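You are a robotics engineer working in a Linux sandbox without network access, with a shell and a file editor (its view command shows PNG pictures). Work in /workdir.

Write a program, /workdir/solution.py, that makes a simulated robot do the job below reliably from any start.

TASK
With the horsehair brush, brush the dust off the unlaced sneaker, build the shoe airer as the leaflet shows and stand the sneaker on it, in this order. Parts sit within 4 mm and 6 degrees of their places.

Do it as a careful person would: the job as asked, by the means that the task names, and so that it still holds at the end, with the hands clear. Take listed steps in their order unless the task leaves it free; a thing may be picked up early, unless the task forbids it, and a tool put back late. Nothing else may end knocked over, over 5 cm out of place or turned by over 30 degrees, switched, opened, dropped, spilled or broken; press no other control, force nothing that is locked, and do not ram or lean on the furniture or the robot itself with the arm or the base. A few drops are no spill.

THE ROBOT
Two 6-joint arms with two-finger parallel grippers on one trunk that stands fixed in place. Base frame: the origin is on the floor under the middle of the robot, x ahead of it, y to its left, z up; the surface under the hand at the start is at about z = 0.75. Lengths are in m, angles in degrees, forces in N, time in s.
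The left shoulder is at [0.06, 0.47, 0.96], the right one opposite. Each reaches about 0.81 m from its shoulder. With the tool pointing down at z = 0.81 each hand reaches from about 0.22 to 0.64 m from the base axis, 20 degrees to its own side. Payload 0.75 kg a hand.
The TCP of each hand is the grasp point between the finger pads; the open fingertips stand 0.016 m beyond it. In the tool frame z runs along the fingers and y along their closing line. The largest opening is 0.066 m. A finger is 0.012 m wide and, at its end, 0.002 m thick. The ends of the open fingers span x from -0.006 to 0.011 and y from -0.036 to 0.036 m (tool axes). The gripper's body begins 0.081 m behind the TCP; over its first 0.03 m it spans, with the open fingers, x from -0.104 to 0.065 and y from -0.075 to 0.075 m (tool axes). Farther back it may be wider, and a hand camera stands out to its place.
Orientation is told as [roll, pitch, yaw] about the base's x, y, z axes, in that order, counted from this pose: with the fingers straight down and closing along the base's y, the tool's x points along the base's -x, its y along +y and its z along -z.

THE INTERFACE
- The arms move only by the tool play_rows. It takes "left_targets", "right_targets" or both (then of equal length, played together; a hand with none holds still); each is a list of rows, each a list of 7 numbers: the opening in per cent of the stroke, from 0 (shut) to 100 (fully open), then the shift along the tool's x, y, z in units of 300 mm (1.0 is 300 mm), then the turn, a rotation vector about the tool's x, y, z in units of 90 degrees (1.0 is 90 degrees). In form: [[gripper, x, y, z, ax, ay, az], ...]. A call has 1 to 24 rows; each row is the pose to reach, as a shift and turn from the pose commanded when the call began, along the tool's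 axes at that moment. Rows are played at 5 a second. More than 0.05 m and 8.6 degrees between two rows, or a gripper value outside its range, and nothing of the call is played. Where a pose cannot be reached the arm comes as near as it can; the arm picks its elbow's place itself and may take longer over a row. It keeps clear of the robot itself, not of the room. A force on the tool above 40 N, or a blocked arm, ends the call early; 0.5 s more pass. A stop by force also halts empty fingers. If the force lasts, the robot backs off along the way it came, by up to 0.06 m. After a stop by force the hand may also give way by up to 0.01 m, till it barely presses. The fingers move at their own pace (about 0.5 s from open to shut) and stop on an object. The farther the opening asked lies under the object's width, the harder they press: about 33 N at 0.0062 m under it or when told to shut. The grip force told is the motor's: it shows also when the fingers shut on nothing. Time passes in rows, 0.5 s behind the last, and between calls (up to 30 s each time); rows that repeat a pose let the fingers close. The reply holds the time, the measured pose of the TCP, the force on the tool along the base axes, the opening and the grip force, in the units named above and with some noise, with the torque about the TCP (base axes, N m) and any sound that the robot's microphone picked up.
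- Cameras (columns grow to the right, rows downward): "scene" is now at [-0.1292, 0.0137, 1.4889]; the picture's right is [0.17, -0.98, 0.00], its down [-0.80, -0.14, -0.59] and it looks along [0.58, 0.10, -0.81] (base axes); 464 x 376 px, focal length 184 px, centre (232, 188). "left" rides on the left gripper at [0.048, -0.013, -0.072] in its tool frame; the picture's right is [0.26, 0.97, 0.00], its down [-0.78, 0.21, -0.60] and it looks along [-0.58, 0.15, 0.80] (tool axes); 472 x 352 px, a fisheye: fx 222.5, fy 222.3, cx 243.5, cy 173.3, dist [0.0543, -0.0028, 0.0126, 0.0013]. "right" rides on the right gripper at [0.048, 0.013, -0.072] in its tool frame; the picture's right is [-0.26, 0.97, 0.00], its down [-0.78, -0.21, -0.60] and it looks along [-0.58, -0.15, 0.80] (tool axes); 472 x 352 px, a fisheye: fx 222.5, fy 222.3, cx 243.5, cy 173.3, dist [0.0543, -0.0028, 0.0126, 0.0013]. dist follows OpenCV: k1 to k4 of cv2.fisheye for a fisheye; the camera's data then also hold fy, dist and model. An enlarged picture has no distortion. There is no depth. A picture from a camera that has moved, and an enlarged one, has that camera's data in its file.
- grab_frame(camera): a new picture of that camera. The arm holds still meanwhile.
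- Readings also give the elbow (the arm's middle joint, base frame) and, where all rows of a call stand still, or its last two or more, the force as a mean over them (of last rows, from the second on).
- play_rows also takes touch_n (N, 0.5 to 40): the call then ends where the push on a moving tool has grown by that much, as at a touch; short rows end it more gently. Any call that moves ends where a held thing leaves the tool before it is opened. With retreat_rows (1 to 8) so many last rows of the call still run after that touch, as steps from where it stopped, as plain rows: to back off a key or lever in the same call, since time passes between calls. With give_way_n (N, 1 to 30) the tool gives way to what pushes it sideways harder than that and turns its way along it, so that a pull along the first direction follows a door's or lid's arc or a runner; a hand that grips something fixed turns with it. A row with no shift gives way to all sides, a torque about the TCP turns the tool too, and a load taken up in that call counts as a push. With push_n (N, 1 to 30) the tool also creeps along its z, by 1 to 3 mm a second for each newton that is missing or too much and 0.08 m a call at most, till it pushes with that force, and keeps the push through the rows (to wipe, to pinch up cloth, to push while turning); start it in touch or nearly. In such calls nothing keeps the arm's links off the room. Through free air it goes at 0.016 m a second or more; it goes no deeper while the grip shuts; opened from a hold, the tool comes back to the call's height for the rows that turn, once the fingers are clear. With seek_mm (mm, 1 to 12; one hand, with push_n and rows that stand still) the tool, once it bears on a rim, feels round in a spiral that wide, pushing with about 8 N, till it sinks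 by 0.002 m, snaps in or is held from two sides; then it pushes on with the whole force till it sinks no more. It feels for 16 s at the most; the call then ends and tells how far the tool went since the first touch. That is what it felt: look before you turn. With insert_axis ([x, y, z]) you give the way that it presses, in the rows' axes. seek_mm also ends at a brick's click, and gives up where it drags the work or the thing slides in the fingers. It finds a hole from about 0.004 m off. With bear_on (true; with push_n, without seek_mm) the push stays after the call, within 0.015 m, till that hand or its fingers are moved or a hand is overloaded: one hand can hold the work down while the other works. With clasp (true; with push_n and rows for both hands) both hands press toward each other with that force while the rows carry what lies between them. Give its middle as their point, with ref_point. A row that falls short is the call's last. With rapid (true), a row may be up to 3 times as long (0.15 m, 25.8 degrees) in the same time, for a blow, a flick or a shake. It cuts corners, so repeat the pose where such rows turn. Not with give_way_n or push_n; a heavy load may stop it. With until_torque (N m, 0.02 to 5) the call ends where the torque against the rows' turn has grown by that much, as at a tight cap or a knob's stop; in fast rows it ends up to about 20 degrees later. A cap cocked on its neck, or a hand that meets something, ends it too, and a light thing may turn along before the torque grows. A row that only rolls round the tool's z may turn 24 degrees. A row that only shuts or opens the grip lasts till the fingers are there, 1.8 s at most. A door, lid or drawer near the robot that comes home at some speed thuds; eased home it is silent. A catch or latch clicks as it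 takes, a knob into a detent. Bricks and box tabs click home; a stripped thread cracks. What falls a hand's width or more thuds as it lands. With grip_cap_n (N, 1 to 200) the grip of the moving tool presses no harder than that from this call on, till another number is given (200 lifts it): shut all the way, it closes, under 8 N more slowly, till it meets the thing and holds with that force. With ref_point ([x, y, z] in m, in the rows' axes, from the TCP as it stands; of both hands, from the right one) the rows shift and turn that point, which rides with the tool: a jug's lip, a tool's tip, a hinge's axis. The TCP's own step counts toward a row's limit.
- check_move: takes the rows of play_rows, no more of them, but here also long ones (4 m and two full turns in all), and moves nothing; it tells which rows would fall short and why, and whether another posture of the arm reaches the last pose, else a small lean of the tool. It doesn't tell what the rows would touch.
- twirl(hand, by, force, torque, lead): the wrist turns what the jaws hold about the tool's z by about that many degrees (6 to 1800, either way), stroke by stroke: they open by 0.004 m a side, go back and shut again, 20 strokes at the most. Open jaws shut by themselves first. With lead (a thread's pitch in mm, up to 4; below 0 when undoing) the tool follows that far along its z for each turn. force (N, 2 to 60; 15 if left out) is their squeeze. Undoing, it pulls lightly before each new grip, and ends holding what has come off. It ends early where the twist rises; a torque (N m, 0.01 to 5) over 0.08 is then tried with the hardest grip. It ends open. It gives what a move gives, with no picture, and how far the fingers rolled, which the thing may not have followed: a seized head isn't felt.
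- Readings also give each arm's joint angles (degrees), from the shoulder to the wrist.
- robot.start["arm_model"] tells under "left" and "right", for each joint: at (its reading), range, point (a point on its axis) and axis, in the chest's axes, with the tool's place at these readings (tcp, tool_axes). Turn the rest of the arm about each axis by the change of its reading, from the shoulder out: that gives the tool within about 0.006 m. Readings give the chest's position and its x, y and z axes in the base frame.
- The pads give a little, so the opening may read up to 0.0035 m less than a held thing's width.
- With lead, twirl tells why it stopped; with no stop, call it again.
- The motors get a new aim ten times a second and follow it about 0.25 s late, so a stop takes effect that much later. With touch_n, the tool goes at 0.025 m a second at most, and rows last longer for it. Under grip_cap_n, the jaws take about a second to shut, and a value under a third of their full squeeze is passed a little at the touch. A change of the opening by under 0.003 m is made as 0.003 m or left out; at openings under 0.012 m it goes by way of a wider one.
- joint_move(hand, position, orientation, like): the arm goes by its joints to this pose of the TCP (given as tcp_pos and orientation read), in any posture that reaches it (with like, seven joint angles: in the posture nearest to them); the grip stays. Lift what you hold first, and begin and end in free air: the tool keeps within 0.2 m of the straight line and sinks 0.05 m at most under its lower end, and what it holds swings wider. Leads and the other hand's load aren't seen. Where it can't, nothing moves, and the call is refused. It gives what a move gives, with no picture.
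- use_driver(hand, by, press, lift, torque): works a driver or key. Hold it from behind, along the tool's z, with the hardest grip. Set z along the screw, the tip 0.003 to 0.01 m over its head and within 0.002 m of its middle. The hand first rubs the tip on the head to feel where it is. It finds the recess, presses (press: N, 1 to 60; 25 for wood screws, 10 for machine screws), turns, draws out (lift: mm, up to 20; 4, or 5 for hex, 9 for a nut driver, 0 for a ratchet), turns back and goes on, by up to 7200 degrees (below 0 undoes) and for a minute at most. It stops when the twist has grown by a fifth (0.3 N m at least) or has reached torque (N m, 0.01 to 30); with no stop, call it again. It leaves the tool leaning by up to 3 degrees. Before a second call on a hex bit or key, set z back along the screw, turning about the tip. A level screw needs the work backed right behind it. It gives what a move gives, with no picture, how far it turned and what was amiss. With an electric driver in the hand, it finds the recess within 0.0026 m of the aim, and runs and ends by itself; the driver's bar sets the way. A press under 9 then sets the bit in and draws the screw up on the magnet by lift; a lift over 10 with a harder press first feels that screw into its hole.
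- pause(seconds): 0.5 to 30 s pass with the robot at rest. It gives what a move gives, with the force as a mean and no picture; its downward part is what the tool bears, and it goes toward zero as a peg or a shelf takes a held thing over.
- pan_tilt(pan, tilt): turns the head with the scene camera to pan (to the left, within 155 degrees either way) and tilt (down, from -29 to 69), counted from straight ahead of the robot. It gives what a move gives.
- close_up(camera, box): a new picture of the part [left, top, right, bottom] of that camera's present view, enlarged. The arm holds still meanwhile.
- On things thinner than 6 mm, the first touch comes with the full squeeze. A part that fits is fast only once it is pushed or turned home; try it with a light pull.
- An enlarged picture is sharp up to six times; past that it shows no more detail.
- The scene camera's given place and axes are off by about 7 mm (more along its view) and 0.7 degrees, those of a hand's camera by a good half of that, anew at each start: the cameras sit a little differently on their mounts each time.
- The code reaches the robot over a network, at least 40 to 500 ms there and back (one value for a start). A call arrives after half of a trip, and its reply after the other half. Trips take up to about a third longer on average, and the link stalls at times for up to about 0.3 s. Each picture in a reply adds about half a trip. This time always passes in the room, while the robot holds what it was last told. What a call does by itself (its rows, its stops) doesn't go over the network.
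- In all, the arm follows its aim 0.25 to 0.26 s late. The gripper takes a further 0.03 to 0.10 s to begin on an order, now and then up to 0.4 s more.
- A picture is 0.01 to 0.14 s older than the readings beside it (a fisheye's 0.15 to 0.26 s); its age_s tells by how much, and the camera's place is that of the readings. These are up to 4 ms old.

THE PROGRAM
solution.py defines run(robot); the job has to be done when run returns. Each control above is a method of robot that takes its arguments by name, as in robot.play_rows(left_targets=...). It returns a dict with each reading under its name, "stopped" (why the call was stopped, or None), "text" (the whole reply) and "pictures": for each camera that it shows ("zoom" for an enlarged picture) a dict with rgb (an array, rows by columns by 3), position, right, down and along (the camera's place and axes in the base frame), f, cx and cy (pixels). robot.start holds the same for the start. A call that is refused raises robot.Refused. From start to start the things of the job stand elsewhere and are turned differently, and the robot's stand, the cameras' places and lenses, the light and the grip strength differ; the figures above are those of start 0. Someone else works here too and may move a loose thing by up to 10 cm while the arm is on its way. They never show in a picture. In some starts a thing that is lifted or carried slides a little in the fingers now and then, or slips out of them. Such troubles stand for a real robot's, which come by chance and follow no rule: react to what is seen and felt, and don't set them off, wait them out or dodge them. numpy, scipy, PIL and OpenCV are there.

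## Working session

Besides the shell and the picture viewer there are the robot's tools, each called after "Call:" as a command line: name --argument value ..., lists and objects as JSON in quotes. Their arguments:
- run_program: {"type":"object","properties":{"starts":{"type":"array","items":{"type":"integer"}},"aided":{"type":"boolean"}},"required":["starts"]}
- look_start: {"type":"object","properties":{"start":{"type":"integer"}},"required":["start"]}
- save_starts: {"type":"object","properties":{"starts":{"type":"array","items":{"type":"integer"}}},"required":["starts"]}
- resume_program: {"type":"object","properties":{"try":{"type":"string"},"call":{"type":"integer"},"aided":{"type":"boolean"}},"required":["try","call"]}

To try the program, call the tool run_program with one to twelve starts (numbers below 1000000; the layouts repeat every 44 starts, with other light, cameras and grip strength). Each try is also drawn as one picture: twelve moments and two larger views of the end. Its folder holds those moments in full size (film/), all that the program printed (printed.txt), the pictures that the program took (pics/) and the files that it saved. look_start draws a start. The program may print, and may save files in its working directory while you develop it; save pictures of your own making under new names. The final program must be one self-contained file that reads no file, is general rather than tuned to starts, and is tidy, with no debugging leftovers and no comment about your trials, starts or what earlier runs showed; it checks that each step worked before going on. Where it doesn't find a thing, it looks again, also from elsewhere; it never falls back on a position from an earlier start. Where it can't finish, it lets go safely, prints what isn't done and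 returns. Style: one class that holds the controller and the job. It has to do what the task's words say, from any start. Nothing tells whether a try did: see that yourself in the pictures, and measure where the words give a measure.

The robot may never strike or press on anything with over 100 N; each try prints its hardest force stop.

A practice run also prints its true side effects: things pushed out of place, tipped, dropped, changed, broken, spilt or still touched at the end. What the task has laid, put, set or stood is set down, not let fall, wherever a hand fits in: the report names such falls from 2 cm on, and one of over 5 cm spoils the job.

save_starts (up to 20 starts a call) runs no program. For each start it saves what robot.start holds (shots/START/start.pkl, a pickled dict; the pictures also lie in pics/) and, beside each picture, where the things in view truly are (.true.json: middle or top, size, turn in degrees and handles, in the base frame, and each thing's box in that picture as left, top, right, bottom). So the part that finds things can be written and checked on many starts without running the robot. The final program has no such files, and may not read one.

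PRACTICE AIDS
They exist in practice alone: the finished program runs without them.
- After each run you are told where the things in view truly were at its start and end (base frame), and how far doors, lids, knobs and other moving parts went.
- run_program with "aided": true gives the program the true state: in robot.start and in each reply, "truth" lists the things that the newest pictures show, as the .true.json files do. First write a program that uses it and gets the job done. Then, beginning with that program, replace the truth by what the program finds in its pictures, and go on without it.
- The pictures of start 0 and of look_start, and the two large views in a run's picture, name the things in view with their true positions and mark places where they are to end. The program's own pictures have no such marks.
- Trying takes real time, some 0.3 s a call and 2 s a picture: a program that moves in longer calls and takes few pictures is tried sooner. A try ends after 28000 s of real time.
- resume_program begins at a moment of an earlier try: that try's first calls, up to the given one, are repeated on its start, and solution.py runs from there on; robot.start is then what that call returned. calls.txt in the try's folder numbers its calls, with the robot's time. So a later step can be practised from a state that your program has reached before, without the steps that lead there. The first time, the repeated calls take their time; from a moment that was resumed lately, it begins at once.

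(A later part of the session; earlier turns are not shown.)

View /workdir/tmp/a.png

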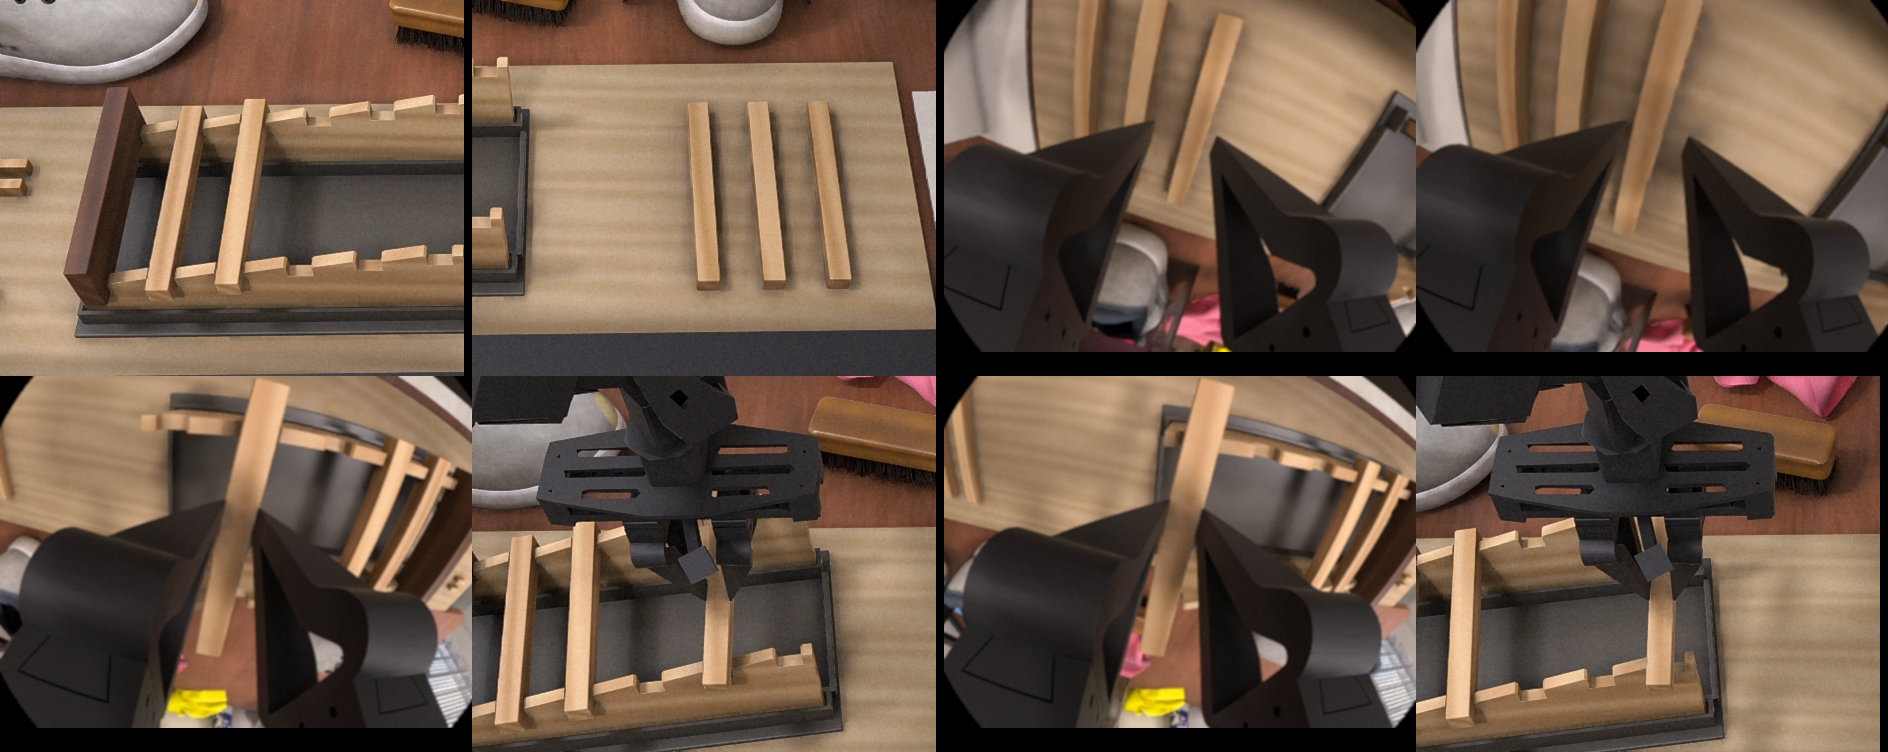

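```bash
cd /workdir; wc -l src/*; cat src/e_arm.py src/g_control.py
```

```text
  130 src/a_head.py
   86 src/b_shapes.py
   93 src/c_parts.py
  248 src/d_fit.py
  208 src/e_arm.py
  189 src/f_kinds.py
  151 src/g_control.py
  224 src/h_see.py
  277 src/i_handle.py
  122 src/j_brush.py
  139 src/k_job.py
    4 src/z_run.py
 1871 total
# ---------------------------------------------------------------- arms

JOINTS = [0, 1, 3, 4, 5, 6]  # the model's third joint is fixed
DOWN = spin(y=180)
STROKE = 66 * MM
REACH = 0.597  # shoulder to wrist, short of a straight elbow
FRICTION = np.array([0.12, 0.72, 0.36, 0.15, 0.22, 0.12]) * DEG  # how far a joint trails its aim
SAG = np.array([0, 3.2, 1.0, 0, 0, 0]) * DEG  # per metre of lever
# What the readings may be off by: joint offsets, bending per metre of lever, a part that changes
# with the posture, and the place of the base.
ERRORS = np.r_[np.array([1, 1, 1, 2, 2, 2]) * DEG, [1.5 * DEG] * 6,
               [1.2 * MM] * 3, [0.35 * DEG] * 3, [8 * MM] * 3]
PASSING = slice(12, 18)


def reading(reply, name):
    return pose(reply[name + '_tcp_pos']) @ spin(*reply[name + '_orientation']) @ DOWN


def make_arm(start, name):
    """An arm's joint axes from the robot's own description, its body and its state."""
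    model = start['arm_model'][name]
    chest = pose(start['chest position'], np.array(start['chest axes']).T)
    rows = {key: np.array(model[key], float)[JOINTS] for key in ('at', 'range', 'point', 'axis')}
    tool, home = frame(reading(start, name)), rows['at'] * DEG
    mount = inverse(tool.at) @ camera_pose(start['pictures'][name])
    arm = Record(name=name, home=home, limits=rows['range'] * DEG,
                 home_tool=chest @ pose(model['tcp'], nearest_axes(model['tool_axes'])),
                 points=apply(chest, rows['point']), axes=unit(rows['axis'] @ chest[:3, :3].T),
                 tool=tool, mount=mount, camera=frame(mount, tool), pod=frame(None, tool, CAMERA_POD),
                 fingers=[frame(None, tool, shape) for shape in FINGERS], forearm=frame(shape=FOREARM),
                 joints=home, aim=home, trail=np.zeros(6),
                 errors=np.zeros(len(ERRORS)), doubt=np.diag(ERRORS ** 2),
                 opening=STROKE, width=STROKE, held=None, hold=frame(None, tool, shades=True),
                 grasp=None, origin=None)
    arm.body = arm.fingers + [frame(None, *pair) for pair in zip(arm.fingers, KNUCKLES)]
    arm.body += [frame(None, tool, PALM), arm.forearm]
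    return arm


def forward(arm, joints):
    """The tool's pose as the motors tell it, its Jacobian and the places of the joints."""
    axes, place, points, ways = np.eye(3), np.zeros(3), [], []
    for point, axis, angle in zip(arm.points, arm.axes, joints - arm.home):
        points.append(axes @ point + place)
        ways.append(axes @ axis)
        axes = axes @ turn(axis * angle)
        place = points[-1] - axes @ point
    tool, points, ways = pose(place, axes) @ arm.home_tool, np.array(points), np.array(ways)
    return tool, np.vstack([np.cross(ways, tool[:3, 3] - points).T, ways.T]), points


def error_rates(jacobian):
    """How the tool's pose changes with each of the ERRORS."""
    return np.hstack([jacobian, jacobian * jacobian[2], np.eye(6), np.eye(6, 3)])


def true_forward(arm, joints):
    """The same with the errors that the pictures have shown."""
    tool, jacobian, points = forward(arm, joints + arm.errors[:6])
    return moved(tool, error_rates(jacobian)[:, 6:] @ arm.errors[6:]), jacobian, points


def solve(model, arm, target, joints):
    """Joint angles near the given ones at which a model of the arm meets the target, or None."""
    for _ in range(20):
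        tool, jacobian, _ = model(arm, joints)
        error = gap(tool, target)
        if np.abs(error).max() < 2e-5:
            return joints
        step = np.linalg.solve(jacobian.T @ jacobian + 1e-6 * np.eye(6), jacobian.T @ error)
        joints = joints + step * min(1, 0.5 / np.abs(step).max())
    return None


def wrist_of(arm, tool):
    """Where the wrist is, seen from the shoulder."""
    return apply(tool @ inverse(arm.home_tool), arm.points[4]) - arm.points[1]


def stretch(arm, tool):
    """How far the wrist is from the shoulder; the readings' errors shift it a little."""
    return norm(wrist_of(arm, tool) - arm.errors[-3:])


def within_reach(arm, tool):
    """Whether a pose may be planned for; the last millimetres are kept for corrections."""
    return stretch(arm, tool) < REACH + 3 * MM


def leeway(arm, joints):
    return np.minimum(joints - arm.limits[:, 0], arm.limits[:, 1] - joints).min()


def plain_joints(arm, target):
    """The elbow-up posture in which an arm that doesn't bend meets a pose within its reach."""
    axes, wrist = arm.axes, wrist_of(arm, target) - arm.errors[-3:]
    upper, fore = arm.points[[2, 4]] - arm.points[[1, 2]]
    bend = angle_about(axes[2], upper, fore)
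    cosine = (wrist @ wrist - upper @ upper - fore @ fore) / (2 * norm(upper) * norm(fore))
    elbow = math.copysign(math.acos(min(cosine, 1)), bend) - bend
    waist = angle_about(axes[0], upper + fore, wrist)
    first, third = turn(axes[0] * waist), turn(axes[2] * elbow)
    shoulder = angle_about(axes[1], upper + third @ fore, wrist @ first)
    rest = (first @ turn(axes[1] * shoulder) @ third).T @ target[:3, :3] @ arm.home_tool[:3, :3].T
    changes = [waist, shoulder, elbow]
    for axis, pointer in axes[[(3, 5), (4, 5), (5, 4)], :]:
        changes.append(angle_about(axis, pointer, rest @ pointer))
        rest = turn(-axis * changes[-1]) @ rest
    return (arm.home + changes - arm.errors[:6] + math.pi) % math.tau - math.pi


def joints_for(arm, target):
    """The posture for a pose of the tool, or None if it is out of reach."""
    if not 0.15 < stretch(arm, target) < REACH + 7 * MM:
        return None
    joints = plain_joints(arm, target)
    joints = solve(true_forward, arm, target, joints) if leeway(arm, joints) > 0 else None
    return None if joints is None or leeway(arm, joints) < 3 * DEG or joints[4] < 12 * DEG else joints


def effort(arm, joints):
    """A cost for a posture: far from the present one, near a joint's limit, with a straight wrist
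    or a straight elbow."""
    reach = stretch(arm, true_forward(arm, joints)[0])
    return (np.abs(joints - arm.joints).max() / 3 + max(0, 25 - leeway(arm, joints) / DEG) / 5
            + 0.7 / math.sin(joints[4]) + max(0, reach - 0.55) / 0.02)


def drawn_in(arm, target):
    """The pose moved level toward the shoulder, as far as it lies out of reach."""
    wrist = wrist_of(arm, target) - arm.errors[-3:]
    excess = norm(wrist[:2]) - math.sqrt(max(REACH ** 2 - wrist[2] ** 2, 0.05))
    return shift(*-max(excess, 0) * unit(wrist[:2])) @ target


def path_through(arm, joints, corners, pace):
    """Postures, a row apart, along straight lines through poses; None if one is out of reach."""
    path = [joints]
    for corner in corners:
        first, last = path[-1], joints_for(arm, corner)
        if last is None:
            return None
        start = true_forward(arm, first)[0]
        step, swing = gap(start, corner), np.abs(last - first).max()
        count = math.ceil(max(norm(step[:3]) / pace, norm(step[3:]) / 0.12, swing / 0.12, 1))
        for share in np.arange(1, count) / count:
            target, guess = moved(start, step * share), first + (last - first) * share
            if swing > math.pi / 2:
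                target[:3, :3] = true_forward(arm, guess)[0][:3, :3]
            path.append(solve(true_forward, arm, drawn_in(arm, target), guess))
            if path[-1] is None or np.abs(path[-1] - path[-2]).max() > 0.4:
                return None
        path.append(last)
    return path[1:]


def eased(arm, path):
    """A path at half the pace where the elbow is nearly straight: haste reads as a force there."""
    result = []
    for ends in zip([arm.joints] + path, path):
        if max(stretch(arm, true_forward(arm, joints)[0]) for joints in ends) > REACH - 0.012:
            result.append(np.mean(ends, axis=0))
        result.append(ends[1])
    return result


def set_body(arm, joints, width):
    """Put the arm's frames in a posture."""
    arm.tool.at, jacobian, points = true_forward(arm, joints)
    for finger, side in zip(arm.fingers, (1, -1)):
        finger.at = shift(y=side * width / 2)
    back, across = unit(points[2] - points[4]), jacobian[3:, 2]
    arm.forearm.at = pose(points[4], nearest_axes([back, across, np.cross(back, across)]))


def set_joints(arm, told):
    """Follow a reading of the tool's pose; what was learned about the last posture fades."""
    joints = solve(forward, arm, told, arm.joints)
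    keep = np.ones(len(ERRORS))
    keep[PASSING] = math.exp(-norm(joints - arm.joints) / 0.6 - 0.01)
    arm.errors *= keep
    arm.doubt = arm.doubt * np.outer(keep, keep) + np.diag(ERRORS ** 2 * (1 - keep ** 2))
    arm.joints = joints
    set_body(arm, joints, arm.width)


def tool_rates(arm):
    """The error rates along the tool's own axes."""
    tool, jacobian, _ = true_forward(arm, arm.joints)
    return np.kron(np.eye(2), tool[:3, :3].T) @ error_rates(jacobian)


def learn(arm, doubt_left):
    """Kalman update of the arm's errors, after a fit has moved its tool frame."""
    step = gap(np.eye(4), inverse(true_forward(arm, arm.joints)[0]) @ arm.tool.at)
    rates = tool_rates(arm)
    before = rates @ arm.doubt @ rates.T
    gain = arm.doubt @ rates.T @ np.linalg.inv(before)
    arm.errors += gain @ step
    arm.doubt -= gain @ (before - doubt_left) @ gain.T


def lead(arm, joints, trail):
    """How far the motors' aim has to be ahead of the joints, for friction and weight."""
    return FRICTION * trail + SAG * forward(arm, joints)[1][2]


# ---------------------------------------------------------------- the controller and the job

PARKED = {'left': shift(0.28, 0.66, 1.08) @ spin(z=40) @ DOWN,
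          'right': shift(0.33, -0.55, 1.13) @ spin(z=-40) @ DOWN}
ON_TABLE, ASLANT = spread([3, 3, 0], [0, 0, 2]), spread(3, 5)
# Offsets of the brush from a patch: before and after a rub, and the farthest, with their points.
STAND_OFF = np.array([0, 0, 45]) * MM
STROKE_ENDS = [(3, np.array([0, 6, -13]) * MM), (12, np.array([0, 0, -13]) * MM)]
HEAD_DOUBT = spread([4, 4, 10], 0.45)
MOUNT_DOUBT = spread([3, 3, 5], 0.3)
VIEW_DOUBT = spread(1.5, 0.3)


class ShoeCare:
    """The controller and the job. A step that goes wrong raises RuntimeError."""

    def __init__(self, robot):
        self.robot = robot
        self.arms = [make_arm(robot.start, name) for name in ('left', 'right')]
        self.head = frame()
        self.board = make_thing('board', BOARD, CLEATS, **FIXTURE_KIND)
        self.foot = make_thing('foot', FOOT, **FIXTURE_KIND)
        self.sides = [make_thing('side', SIDE, **SIDE_KIND) for _ in range(2)]
        self.heel_stop = make_thing('heel stop', HEEL_STOP, **HEEL_STOP_KIND)
        self.slats = [make_thing('slat', SLAT, **SLAT_KIND) for _ in range(5)]
        self.brush = make_thing('brush', *BRUSH, **BRUSH_KIND)
        self.sneaker = make_thing('sneaker', *SNEAKER, **SNEAKER_KIND)
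        self.table, self.platform = frame(shape=TABLE), frame(shape=PLATFORM)
        self.room = [self.table, self.platform, frame(shape=SHOULDERS)]
        self.known, self.lost = [], []
        self.patches = make_patches()
        self.dusty = list(self.patches)
        self.pans = itertools.cycle((0, 15, -15))
        self.grasp, self.shunned = None, []
        self.moving = False
        self.read(robot.start)

    # ------------------------------------------------------------ moving

    def read(self, reply):
        for arm in self.arms:
            arm.width = reply[arm.name + '_gripper_width']
            arm.joints, before = np.array(reply[arm.name + '_joint angles'])[JOINTS] * DEG, arm.joints
            if norm(arm.joints - before) < 1:
                arm.joints = before
            set_joints(arm, reading(reply, arm.name))

    def partner(self, arm):
        return self.arms[arm is self.arms[0]]

    def drive(self, arm, path):
        """Play postures as rows, each with its lead."""
        start, old_trail = arm.joints, arm.trail
        bias = arm.aim - start - lead(arm, start, old_trail)
        place, trail, aims = start, old_trail, []
        for joints in path:
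            moves = np.abs(joints - place) > 0.04 * DEG
            place, trail = np.where(moves, joints, place), np.where(moves, np.sign(joints - place), trail)
            if not aims and np.abs(trail - old_trail).max() > 1:
                aims.append(start + bias + lead(arm, start, trail))
            aims.append(place + bias + lead(arm, place, trail))
        self.play(arm, aims)
        arm.trail = trail

    def play(self, arm, aims):
        """Send the motors' aims as rows that aren't too long, and keep track of what is commanded."""
        chain = [arm.aim]
        for aim in aims:
            step = gap(forward(arm, chain[-1])[0], forward(arm, aim)[0])
            count = 1 + int(max(norm(step[:3]) / 0.047, norm(step[3:]) / 0.14))
            chain += list(np.linspace(chain[-1], aim, count + 1)[1:])
        for first in range(1, len(chain), 24):
            part, start = chain[first:first + 24], arm.joints
            back = inverse(forward(arm, arm.aim)[0])
            steps = [gap(np.eye(4), back @ forward(arm, aim)[0]) for aim in part]
            rows = [[100 * arm.opening / STROKE, *step[:3] / 0.3, *step[3:] / (90 * DEG)]
                    for step in steps]
            reply = self.robot.play_rows(**{arm.name + '_targets': np.array(rows).tolist()})
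            self.read(reply)
            self.moving = True
            if reply['stopped']:
                arm.trail = np.sign(arm.joints - start)
                arm.aim = arm.joints + lead(arm, arm.joints, arm.trail)
                raise RuntimeError('the %s hand was stopped' % arm.name)
            arm.aim = part[-1]

    def go(self, arm, *corners, pace=8 * MM):
        """Take the tool along straight lines through poses. Returns the posture planned for the last."""
        path = path_through(arm, arm.joints, corners, pace)
        if path is None:
            raise RuntimeError('a pose is out of the %s hand\'s reach' % arm.name)
        self.drive(arm, path)
        return path[-1]

    def lift(self, arm, height, pace=8 * MM):
        self.go(arm, drawn_in(arm, shift(z=height) @ arm.tool.at), pace=pace)

    def settle(self, arm):
        """Take the lead out of the motors' aim, so that an arm which is to stay doesn't creep on."""
        self.play(arm, [arm.aim - FRICTION * arm.trail])
        arm.trail = np.zeros(6)

    def grip(self, arm, opening, rows=3):
        arm.opening = opening
        self.play(arm, [arm.aim] * rows)

    def clearance(self, arm, joints, width, spared=(), enough=25 * MM):
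        """The least gap between an arm, with what it holds, and all else. The fingers and their
        load may come near the spared things."""
        set_body(arm, joints, width)
        load = arm.held.parts if arm.held else []
        moving = arm.body + [arm.pod] + load
        others = [other for other in self.in_sight() if other not in moving]
        (low, high), (other_low, other_high) = bounds_of(moving), bounds_of(others)
        apart = np.maximum(low[:, None] - other_high, other_low - high[:, None]).max(2)
        for i, j in np.argwhere(apart < enough):
            if enough > 0 and not (others[j] in spared and moving[i] in arm.fingers + load):
                enough = distance(moving[i], others[j], enough)
        set_body(arm, arm.joints, arm.width)
        return enough

    def route(self, arm, target, margins=(0, 20 * MM, 2 * MM)):
        """Postures that lead up, across and down to a pose, as low as these legs keep their
        margins; or None."""
        start, width = arm.tool.at, arm.width if arm.held else arm.opening
        lowest, highest = sorted((start[2, 3], target[2, 3]))
        for level in np.arange(min(highest, lowest + 0.06), 1.2, 0.02):
            path = [arm.joints]
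            corners = [drawn_in(arm, shift(z=max(level - end[2, 3], 0)) @ end) for end in (start, target)]
            for corner, margin in zip(corners + [target], margins):
                leg = path_through(arm, path[-1], [corner], 35 * MM)
                if leg is None or margin and any(self.clearance(arm, joints, width, (), margin) < margin
                                                 for joints in leg + path[-1:]):
                    break
                path += leg
            else:
                return path[1:]
        return None

    def travel(self, arm, target):
        for margins in ((2, 20, 2), (2, 6, 2), (0, 20, 2), (0, 4, 1)):
            path = self.route(arm, target, np.array(margins) * MM)
            if path:
                return self.drive(arm, eased(arm, path))
        raise RuntimeError('no free way for the %s hand' % arm.name)

    def park(self, arm):
        """Take a hand out of the other one's way and out of the scene camera's view."""
        if norm(gap(arm.tool.at, PARKED[arm.name])[:3]) > 0.04:
            self.travel(arm, PARKED[arm.name])
```

```bash
cd /workdir; cat src/h_see.py
```

```text
    # ------------------------------------------------------------ looking

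    def steady(self):
        """Let the arms come to rest, for a picture is older than the readings beside it."""
        if self.moving:
            self.read(self.robot.pause(seconds=0.5))
            self.moving = False

    def hand_view(self, arm):
        self.steady()
        picture = self.robot.grab_frame(camera=arm.name)['pictures'][arm.name]
        set_joints(arm, camera_pose(picture) @ inverse(arm.mount))
        return make_view(picture, arm.camera)

    def head_view(self, points):
        """The scene camera's enlarged picture of some points."""
        pixels = project(self.overview, points)[0]
        size = np.array(self.overview.rgb.shape[1::-1])
        half = size * np.clip((np.ptp(pixels, axis=0) / size).max(), 1 / 6, 0.99) / 2
        middle = np.clip((pixels.min(0) + pixels.max(0)) / 2, half, size - half)
        reply = self.robot.close_up(camera='scene', box=np.r_[middle - half, middle + half].tolist())
        return make_view(reply['pictures']['zoom'], self.head)

    def view_of(self, thing, margin=10 * MM):
        corners = apply(world(thing), thing.corners)
        return self.head_view(np.vstack([corners + step for step in block((-1, 1), (-1, 1), (0, 1)) / MM * margin]))

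    def in_sight(self):
        return (self.room + [part for thing in self.known for part in thing.parts]
                + [part for arm in self.arms for part in arm.body])

    def measure(self, views, things, loose, arm=None, least=0.6, wider=1, tries=24):
        """Fit the loose frames, and an arm's tool, to the views, with their doubts made wider.
        Tells whether enough of each thing's edges were met; if not, nothing changes."""
        free = [(node, wider * scale) for node, scale in loose]
        if arm:
            rates, doubt = tool_rates(arm), arm.doubt + 0.02 * (wider - 1) * np.diag(ERRORS ** 2)
            free.append((arm.tool, np.linalg.cholesky(rates @ doubt @ rates.T)))
        homes = [node.at for node, _ in free]
        wanted = [part for other in self.known for part in other.parts] + (arm.fingers if arm else [])
        result = fit(views, self.in_sight(), wanted, free, math.ceil(tries * wider))
        for thing, most in zip(things, (result.support + 0.1, 1)):
            own = [part in thing.parts for part in wanted]
            share = result.met[own].sum() / max(result.count[own].sum(), 20)
            if min(share, most) < least * thing.sharpness:
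                for (node, _), home in zip(free, homes):
                    node.at = home
                return False
        if arm:
            arm.doubt = doubt
            learn(arm, result.doubt[-1])
        return True

    def calibrate_camera(self, arm):
        """Find how the hand's camera sits on its mount, from the fingers at two openings."""
        views = []
        for opening in (STROKE / 3, STROKE):
            self.grip(arm, opening, 5)
            views.append(self.hand_view(arm))
            for part in arm.body[:4]:
                views[-1].own.append(frame(inverse(arm.tool.at) @ world(part), arm.tool, part.shape))
        fingers = views[0].own[:2] + views[1].own[:2]
        fits = []
        for x, y in ((0, 0), (0, 4), (0, -4), (4, 0), (-4, 0)):
            arm.camera.at = arm.mount @ shift(x * MM, y * MM)
            for tries in (64, 1):
                result = fit(views, [self.table], fingers, [(arm.camera, MOUNT_DOUBT)], tries)
            fits.append((result.met.sum() / max(result.count.sum(), 20), arm.camera.at))
        share, arm.camera.at = max(fits, key=lambda pair: pair[0])
        if share < 0.6:
            raise RuntimeError('the %s camera does not show its fingers' % arm.name)

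    def calibrate_arm(self, arm):
        """Learn the errors of an arm's readings from views of the foot in unlike postures."""
        side, seen = math.copysign(1, arm.points[0, 1]), 0
        for roll, pitch, yaw in ((0, 0, 0), (-35, 0, 70), (0, -35, -50), (-15, 15, -20), (-15, -15, 30)):
            target = drawn_in(arm, world(self.foot) @ shift(0, 0, 0.17)
                              @ spin(side * roll, pitch) @ spin(z=side * yaw) @ DOWN)
            if self.route(arm, target):
                self.travel(arm, target)
                seen += self.measure([self.hand_view(arm)], [self.foot], [], arm, 0.75, tries=96)
            if seen == 3:
                return self.park(arm)
        raise RuntimeError('the %s hand does not see the foot' % arm.name)

    def survey(self):
        """Find the board with the foot and the sides, and with them the scene camera's place. If the
        edge of the robot's platform is near enough to show beside them, measure that too."""
        self.read(self.robot.pan_tilt(pan=next(self.pans), tilt=55))
        picture = self.robot.grab_frame(camera='scene')['pictures']['scene']
        self.head.at = camera_pose(picture)
        self.overview = make_view(picture, self.head)
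        self.foot.parent, self.foot.at = None, shift(0.42, 0.05, BOARD_TOP)
        places = search(self.overview, [frame(shape=TABLE), frame(self.foot.at, None, BOARD), self.foot],
                        self.foot, (0.2, 0.35), 5 * MM, range(-12, 13, 4), 3)
        self.known = [self.board, self.foot] + self.sides
        for thing, x, y in zip(self.known[1:], (0, -0.05, 0.05), (0, 0.275, 0.275)):
            thing.parent, thing.at = self.board, shift(x, y)
        for _, self.board.at in places:
            views = [self.head_view(apply(self.board.at, block((-130, 130), (y - 160, y + 160), (0, 50))))
                     for y in (280, 0, -280)]
            loose = [(self.board, spread([8, 8, 0], [0, 0, 1])), (self.head, HEAD_DOUBT)]
            loose += [(thing, spread([1, 1.5, 0], [0, 0, 0.3])) for thing in self.known[1:]]
            if self.measure(views, [self.foot], loose, tries=64):
                fit(views, self.in_sight(), [self.platform], [(self.platform, spread([8, 0, 0], [0, 0, 0.8]))], 96)
                self.room[3:] = [frame(None, self.board, KEEP_OUT)]
                return
        self.known = []
        raise RuntimeError('the board with the foot was not found')

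    def ground(self, thing, eye):
        """Move a thing along the line of sight to the lowest place where it is in nothing else, or
        would be after a nudge."""
        corners = apply(thing.at, thing.corners)
        ray = (eye - corners.mean(0)) / (eye - corners.mean(0))[2]
        thing.at = shift(*ray * (TABLE_TOP - corners[:, 2].min())) @ thing.at
        supports = [part for other in self.known for part in other.parts]
        for _ in range(50):
            for x, y in np.array([(0, 0), (5, 0), (-5, 0), (0, 5), (0, -5)]) * MM:
                if all(distance(frame(shift(x, y) @ thing.at, None, part.shape), other, 0) > -1.2 * MM
                       for other in supports for part in thing.parts[:2]):
                    return
            thing.at = shift(*ray * 2 * MM) @ thing.at

    def candidates(self, views, like, probe, centre, extent, count, rests):
        """Poses, each with a score, at which a probe fits one of some views and agrees with the rest."""
        things = self.in_sight() + probe.parts

        def share(result, views):
            in_full = sum(len(visible_edges(view, probe.parts, probe.parts).points) for view in views)
            return result.met.sum() / max(result.count.sum(), 0.5 * in_full, 20) / like.sharpness

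        def fitted(view, at, doubt, tries):
            probe.at = at
            self.ground(probe, world(view.camera)[:3, 3])
            result = fit([view], things, probe.parts, [(probe, doubt)], tries)
            result.at, result.share = probe.at, share(result, [view])
            return result

        for view, (rest, doubt, doubtful) in itertools.product(views, rests):
            probe.at = shift(*centre[:2], (TABLE_TOP + BOARD_TOP) / 2) @ resting(probe, rest)
            for _, probe.at in search(view, things, probe, extent, like.grain, like.yaws, count):
                if not self.is_new(probe, view) or fitted(view, probe.at, 2 * doubt, 32).share < 0.5:
                    continue
                # Only its few end points tell where a bar is along its length.
                slid = [fitted(view, at, doubt, 8) for at in [probe.at @ shift(x * MM) for x in range(-21, 22, 7)]]
                result = fitted(view, max(slid, key=lambda result: 2 * result.share + result.support).at, doubt, 1)
                if min(result.share - doubtful, result.support / like.sharpness) < 0.75:
                    continue
                score, camera = search(view, things, probe, (0, 0), like.grain, [0], 1)[0][0], views[-1].camera.at
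                for scale, tries in ((3 * doubt, 64), (doubt, 8)) * (len(views) - 1):
                    result = fit(views, things, probe.parts, [(probe, scale), (views[-1].camera, VIEW_DOUBT)], tries)
                agreement, views[-1].camera.at = share(result, views) - doubtful, camera
                if score > 0.2 and agreement > 0.65:
                    yield len(views) * agreement + score + result.support + math.log(result.met.sum()) / 2, probe.at

    def is_new(self, probe, view):
        return not any(in_line(world(view.camera)[:3, 3], probe, other) for other in self.known
                       if other not in (self.board, self.foot))

    def spot(self, views, group, centre, extent, fallen):
        """Search views for like things that are not known; for fallen ones also aslant and toppled.
        Those found become known; the others are returned."""
        like, missing = group[0], list(group)
        probe = make_thing(like.name, *(part.shape for part in like.parts))
        rests = [(spin(), ON_TABLE, 0)] + [(rest, ASLANT, 0.08) for rest in like.rests] * fallen
        places = self.candidates(views, like, probe, centre, extent, 3 + 2 * len(group), rests)
        for _, probe.at in sorted(places, key=lambda place: -place[0]):
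            if missing and any(self.is_new(probe, view) for view in views):
                thing = missing.pop(0)
                flip = like.yaws.stop == 180 and world(thing)[:3, 0] @ probe.at[:3, 0] < 0
                thing.parent, thing.at = None, probe.at @ spin(z=180 * flip)
                self.known.append(thing)
        return missing

    def second_view(self, centre):
        """A list with a picture of a spot from above and aside, if an empty hand can get there."""
        for arm in sorted(self.arms, key=lambda arm: norm(arm.points[1] - centre)):
            target = drawn_in(arm, shift(*centre + (-0.03, math.copysign(0.09, arm.points[1, 1]), 0.2)) @ DOWN)
            if not arm.held and norm(target[:2, 3] - centre[:2]) < 0.24 and self.route(arm, target):
                arm.opening = STROKE
                self.travel(arm, target)
                view = self.hand_view(arm)
                self.measure([view], [self.board], [], arm, 0.4, tries=64)
                view.camera = frame(world(view.camera))
                view.own = [frame(world(part), None, part.shape) for part in arm.body[:4]]
                self.park(arm)
                return [view]
        return []

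    def find(self, group, centre, extent, fallen=False):
        """Find like things round a centre, else anywhere on and behind the board. A hand's camera
        helps where the scene camera fails, and tells the slant of a thing that may have toppled."""
        self.known = [thing for thing in self.known if thing not in group]
        tiles = apply(world(self.board), list(itertools.product((0, 0.22), (-0.33, -0.11, 0.11, 0.33), [0])))
        tiles = [(tile, (0.13, 0.13)) for tile in tiles[norm(tiles - centre).argsort()]]
        first = fallen and len(group[0].rests) > 1
        looks = [(first, centre, extent), (not first, centre, extent)]
        looks += [(first, *tile) for tile in tiles] + [(not first, *tile) for tile in tiles[:3]]
        for by_hand, middle, extent in looks:
            reach = np.array(extent) + np.abs(group[0].shape.corners).max()
            middle = np.r_[middle[:2], TABLE_TOP]
            views = [self.head_view(middle + block((-1, 1), (-1, 1), (0, 1)) / MM * (*reach, 0.03))]
            group = self.spot(views + (self.second_view(middle) if by_hand else []), group, middle, extent, fallen)
            if not group:
                return
        raise RuntimeError('the %s was not found' % group[0].name)

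    def forget(self, thing):
        """Have a thing that no hand holds searched for anew."""
        if all(arm.held is not thing for arm in self.arms):
            attach(thing, None)
            self.known.remove(thing)
            self.lost.append(thing)

    def refresh(self, thing):
        """Measure a thing that no hand holds, and search for it if it isn't where it was. The
        parts of the airer hide each other, so less of them has to show."""
        if thing in self.known:
            view = self.view_of(thing, 20 * MM)
            tests = [(0.75, 1), (0.75, 3.5)] + [(0.5, 0.3, 1)] * hangs_on(thing, self.foot)
            if any(self.measure([view], [thing], [(thing, ON_TABLE)], None, *test) for test in tests):
                return
        self.find([thing], world(thing)[:3, 3], (0.12, 0.12), fallen=True)
```

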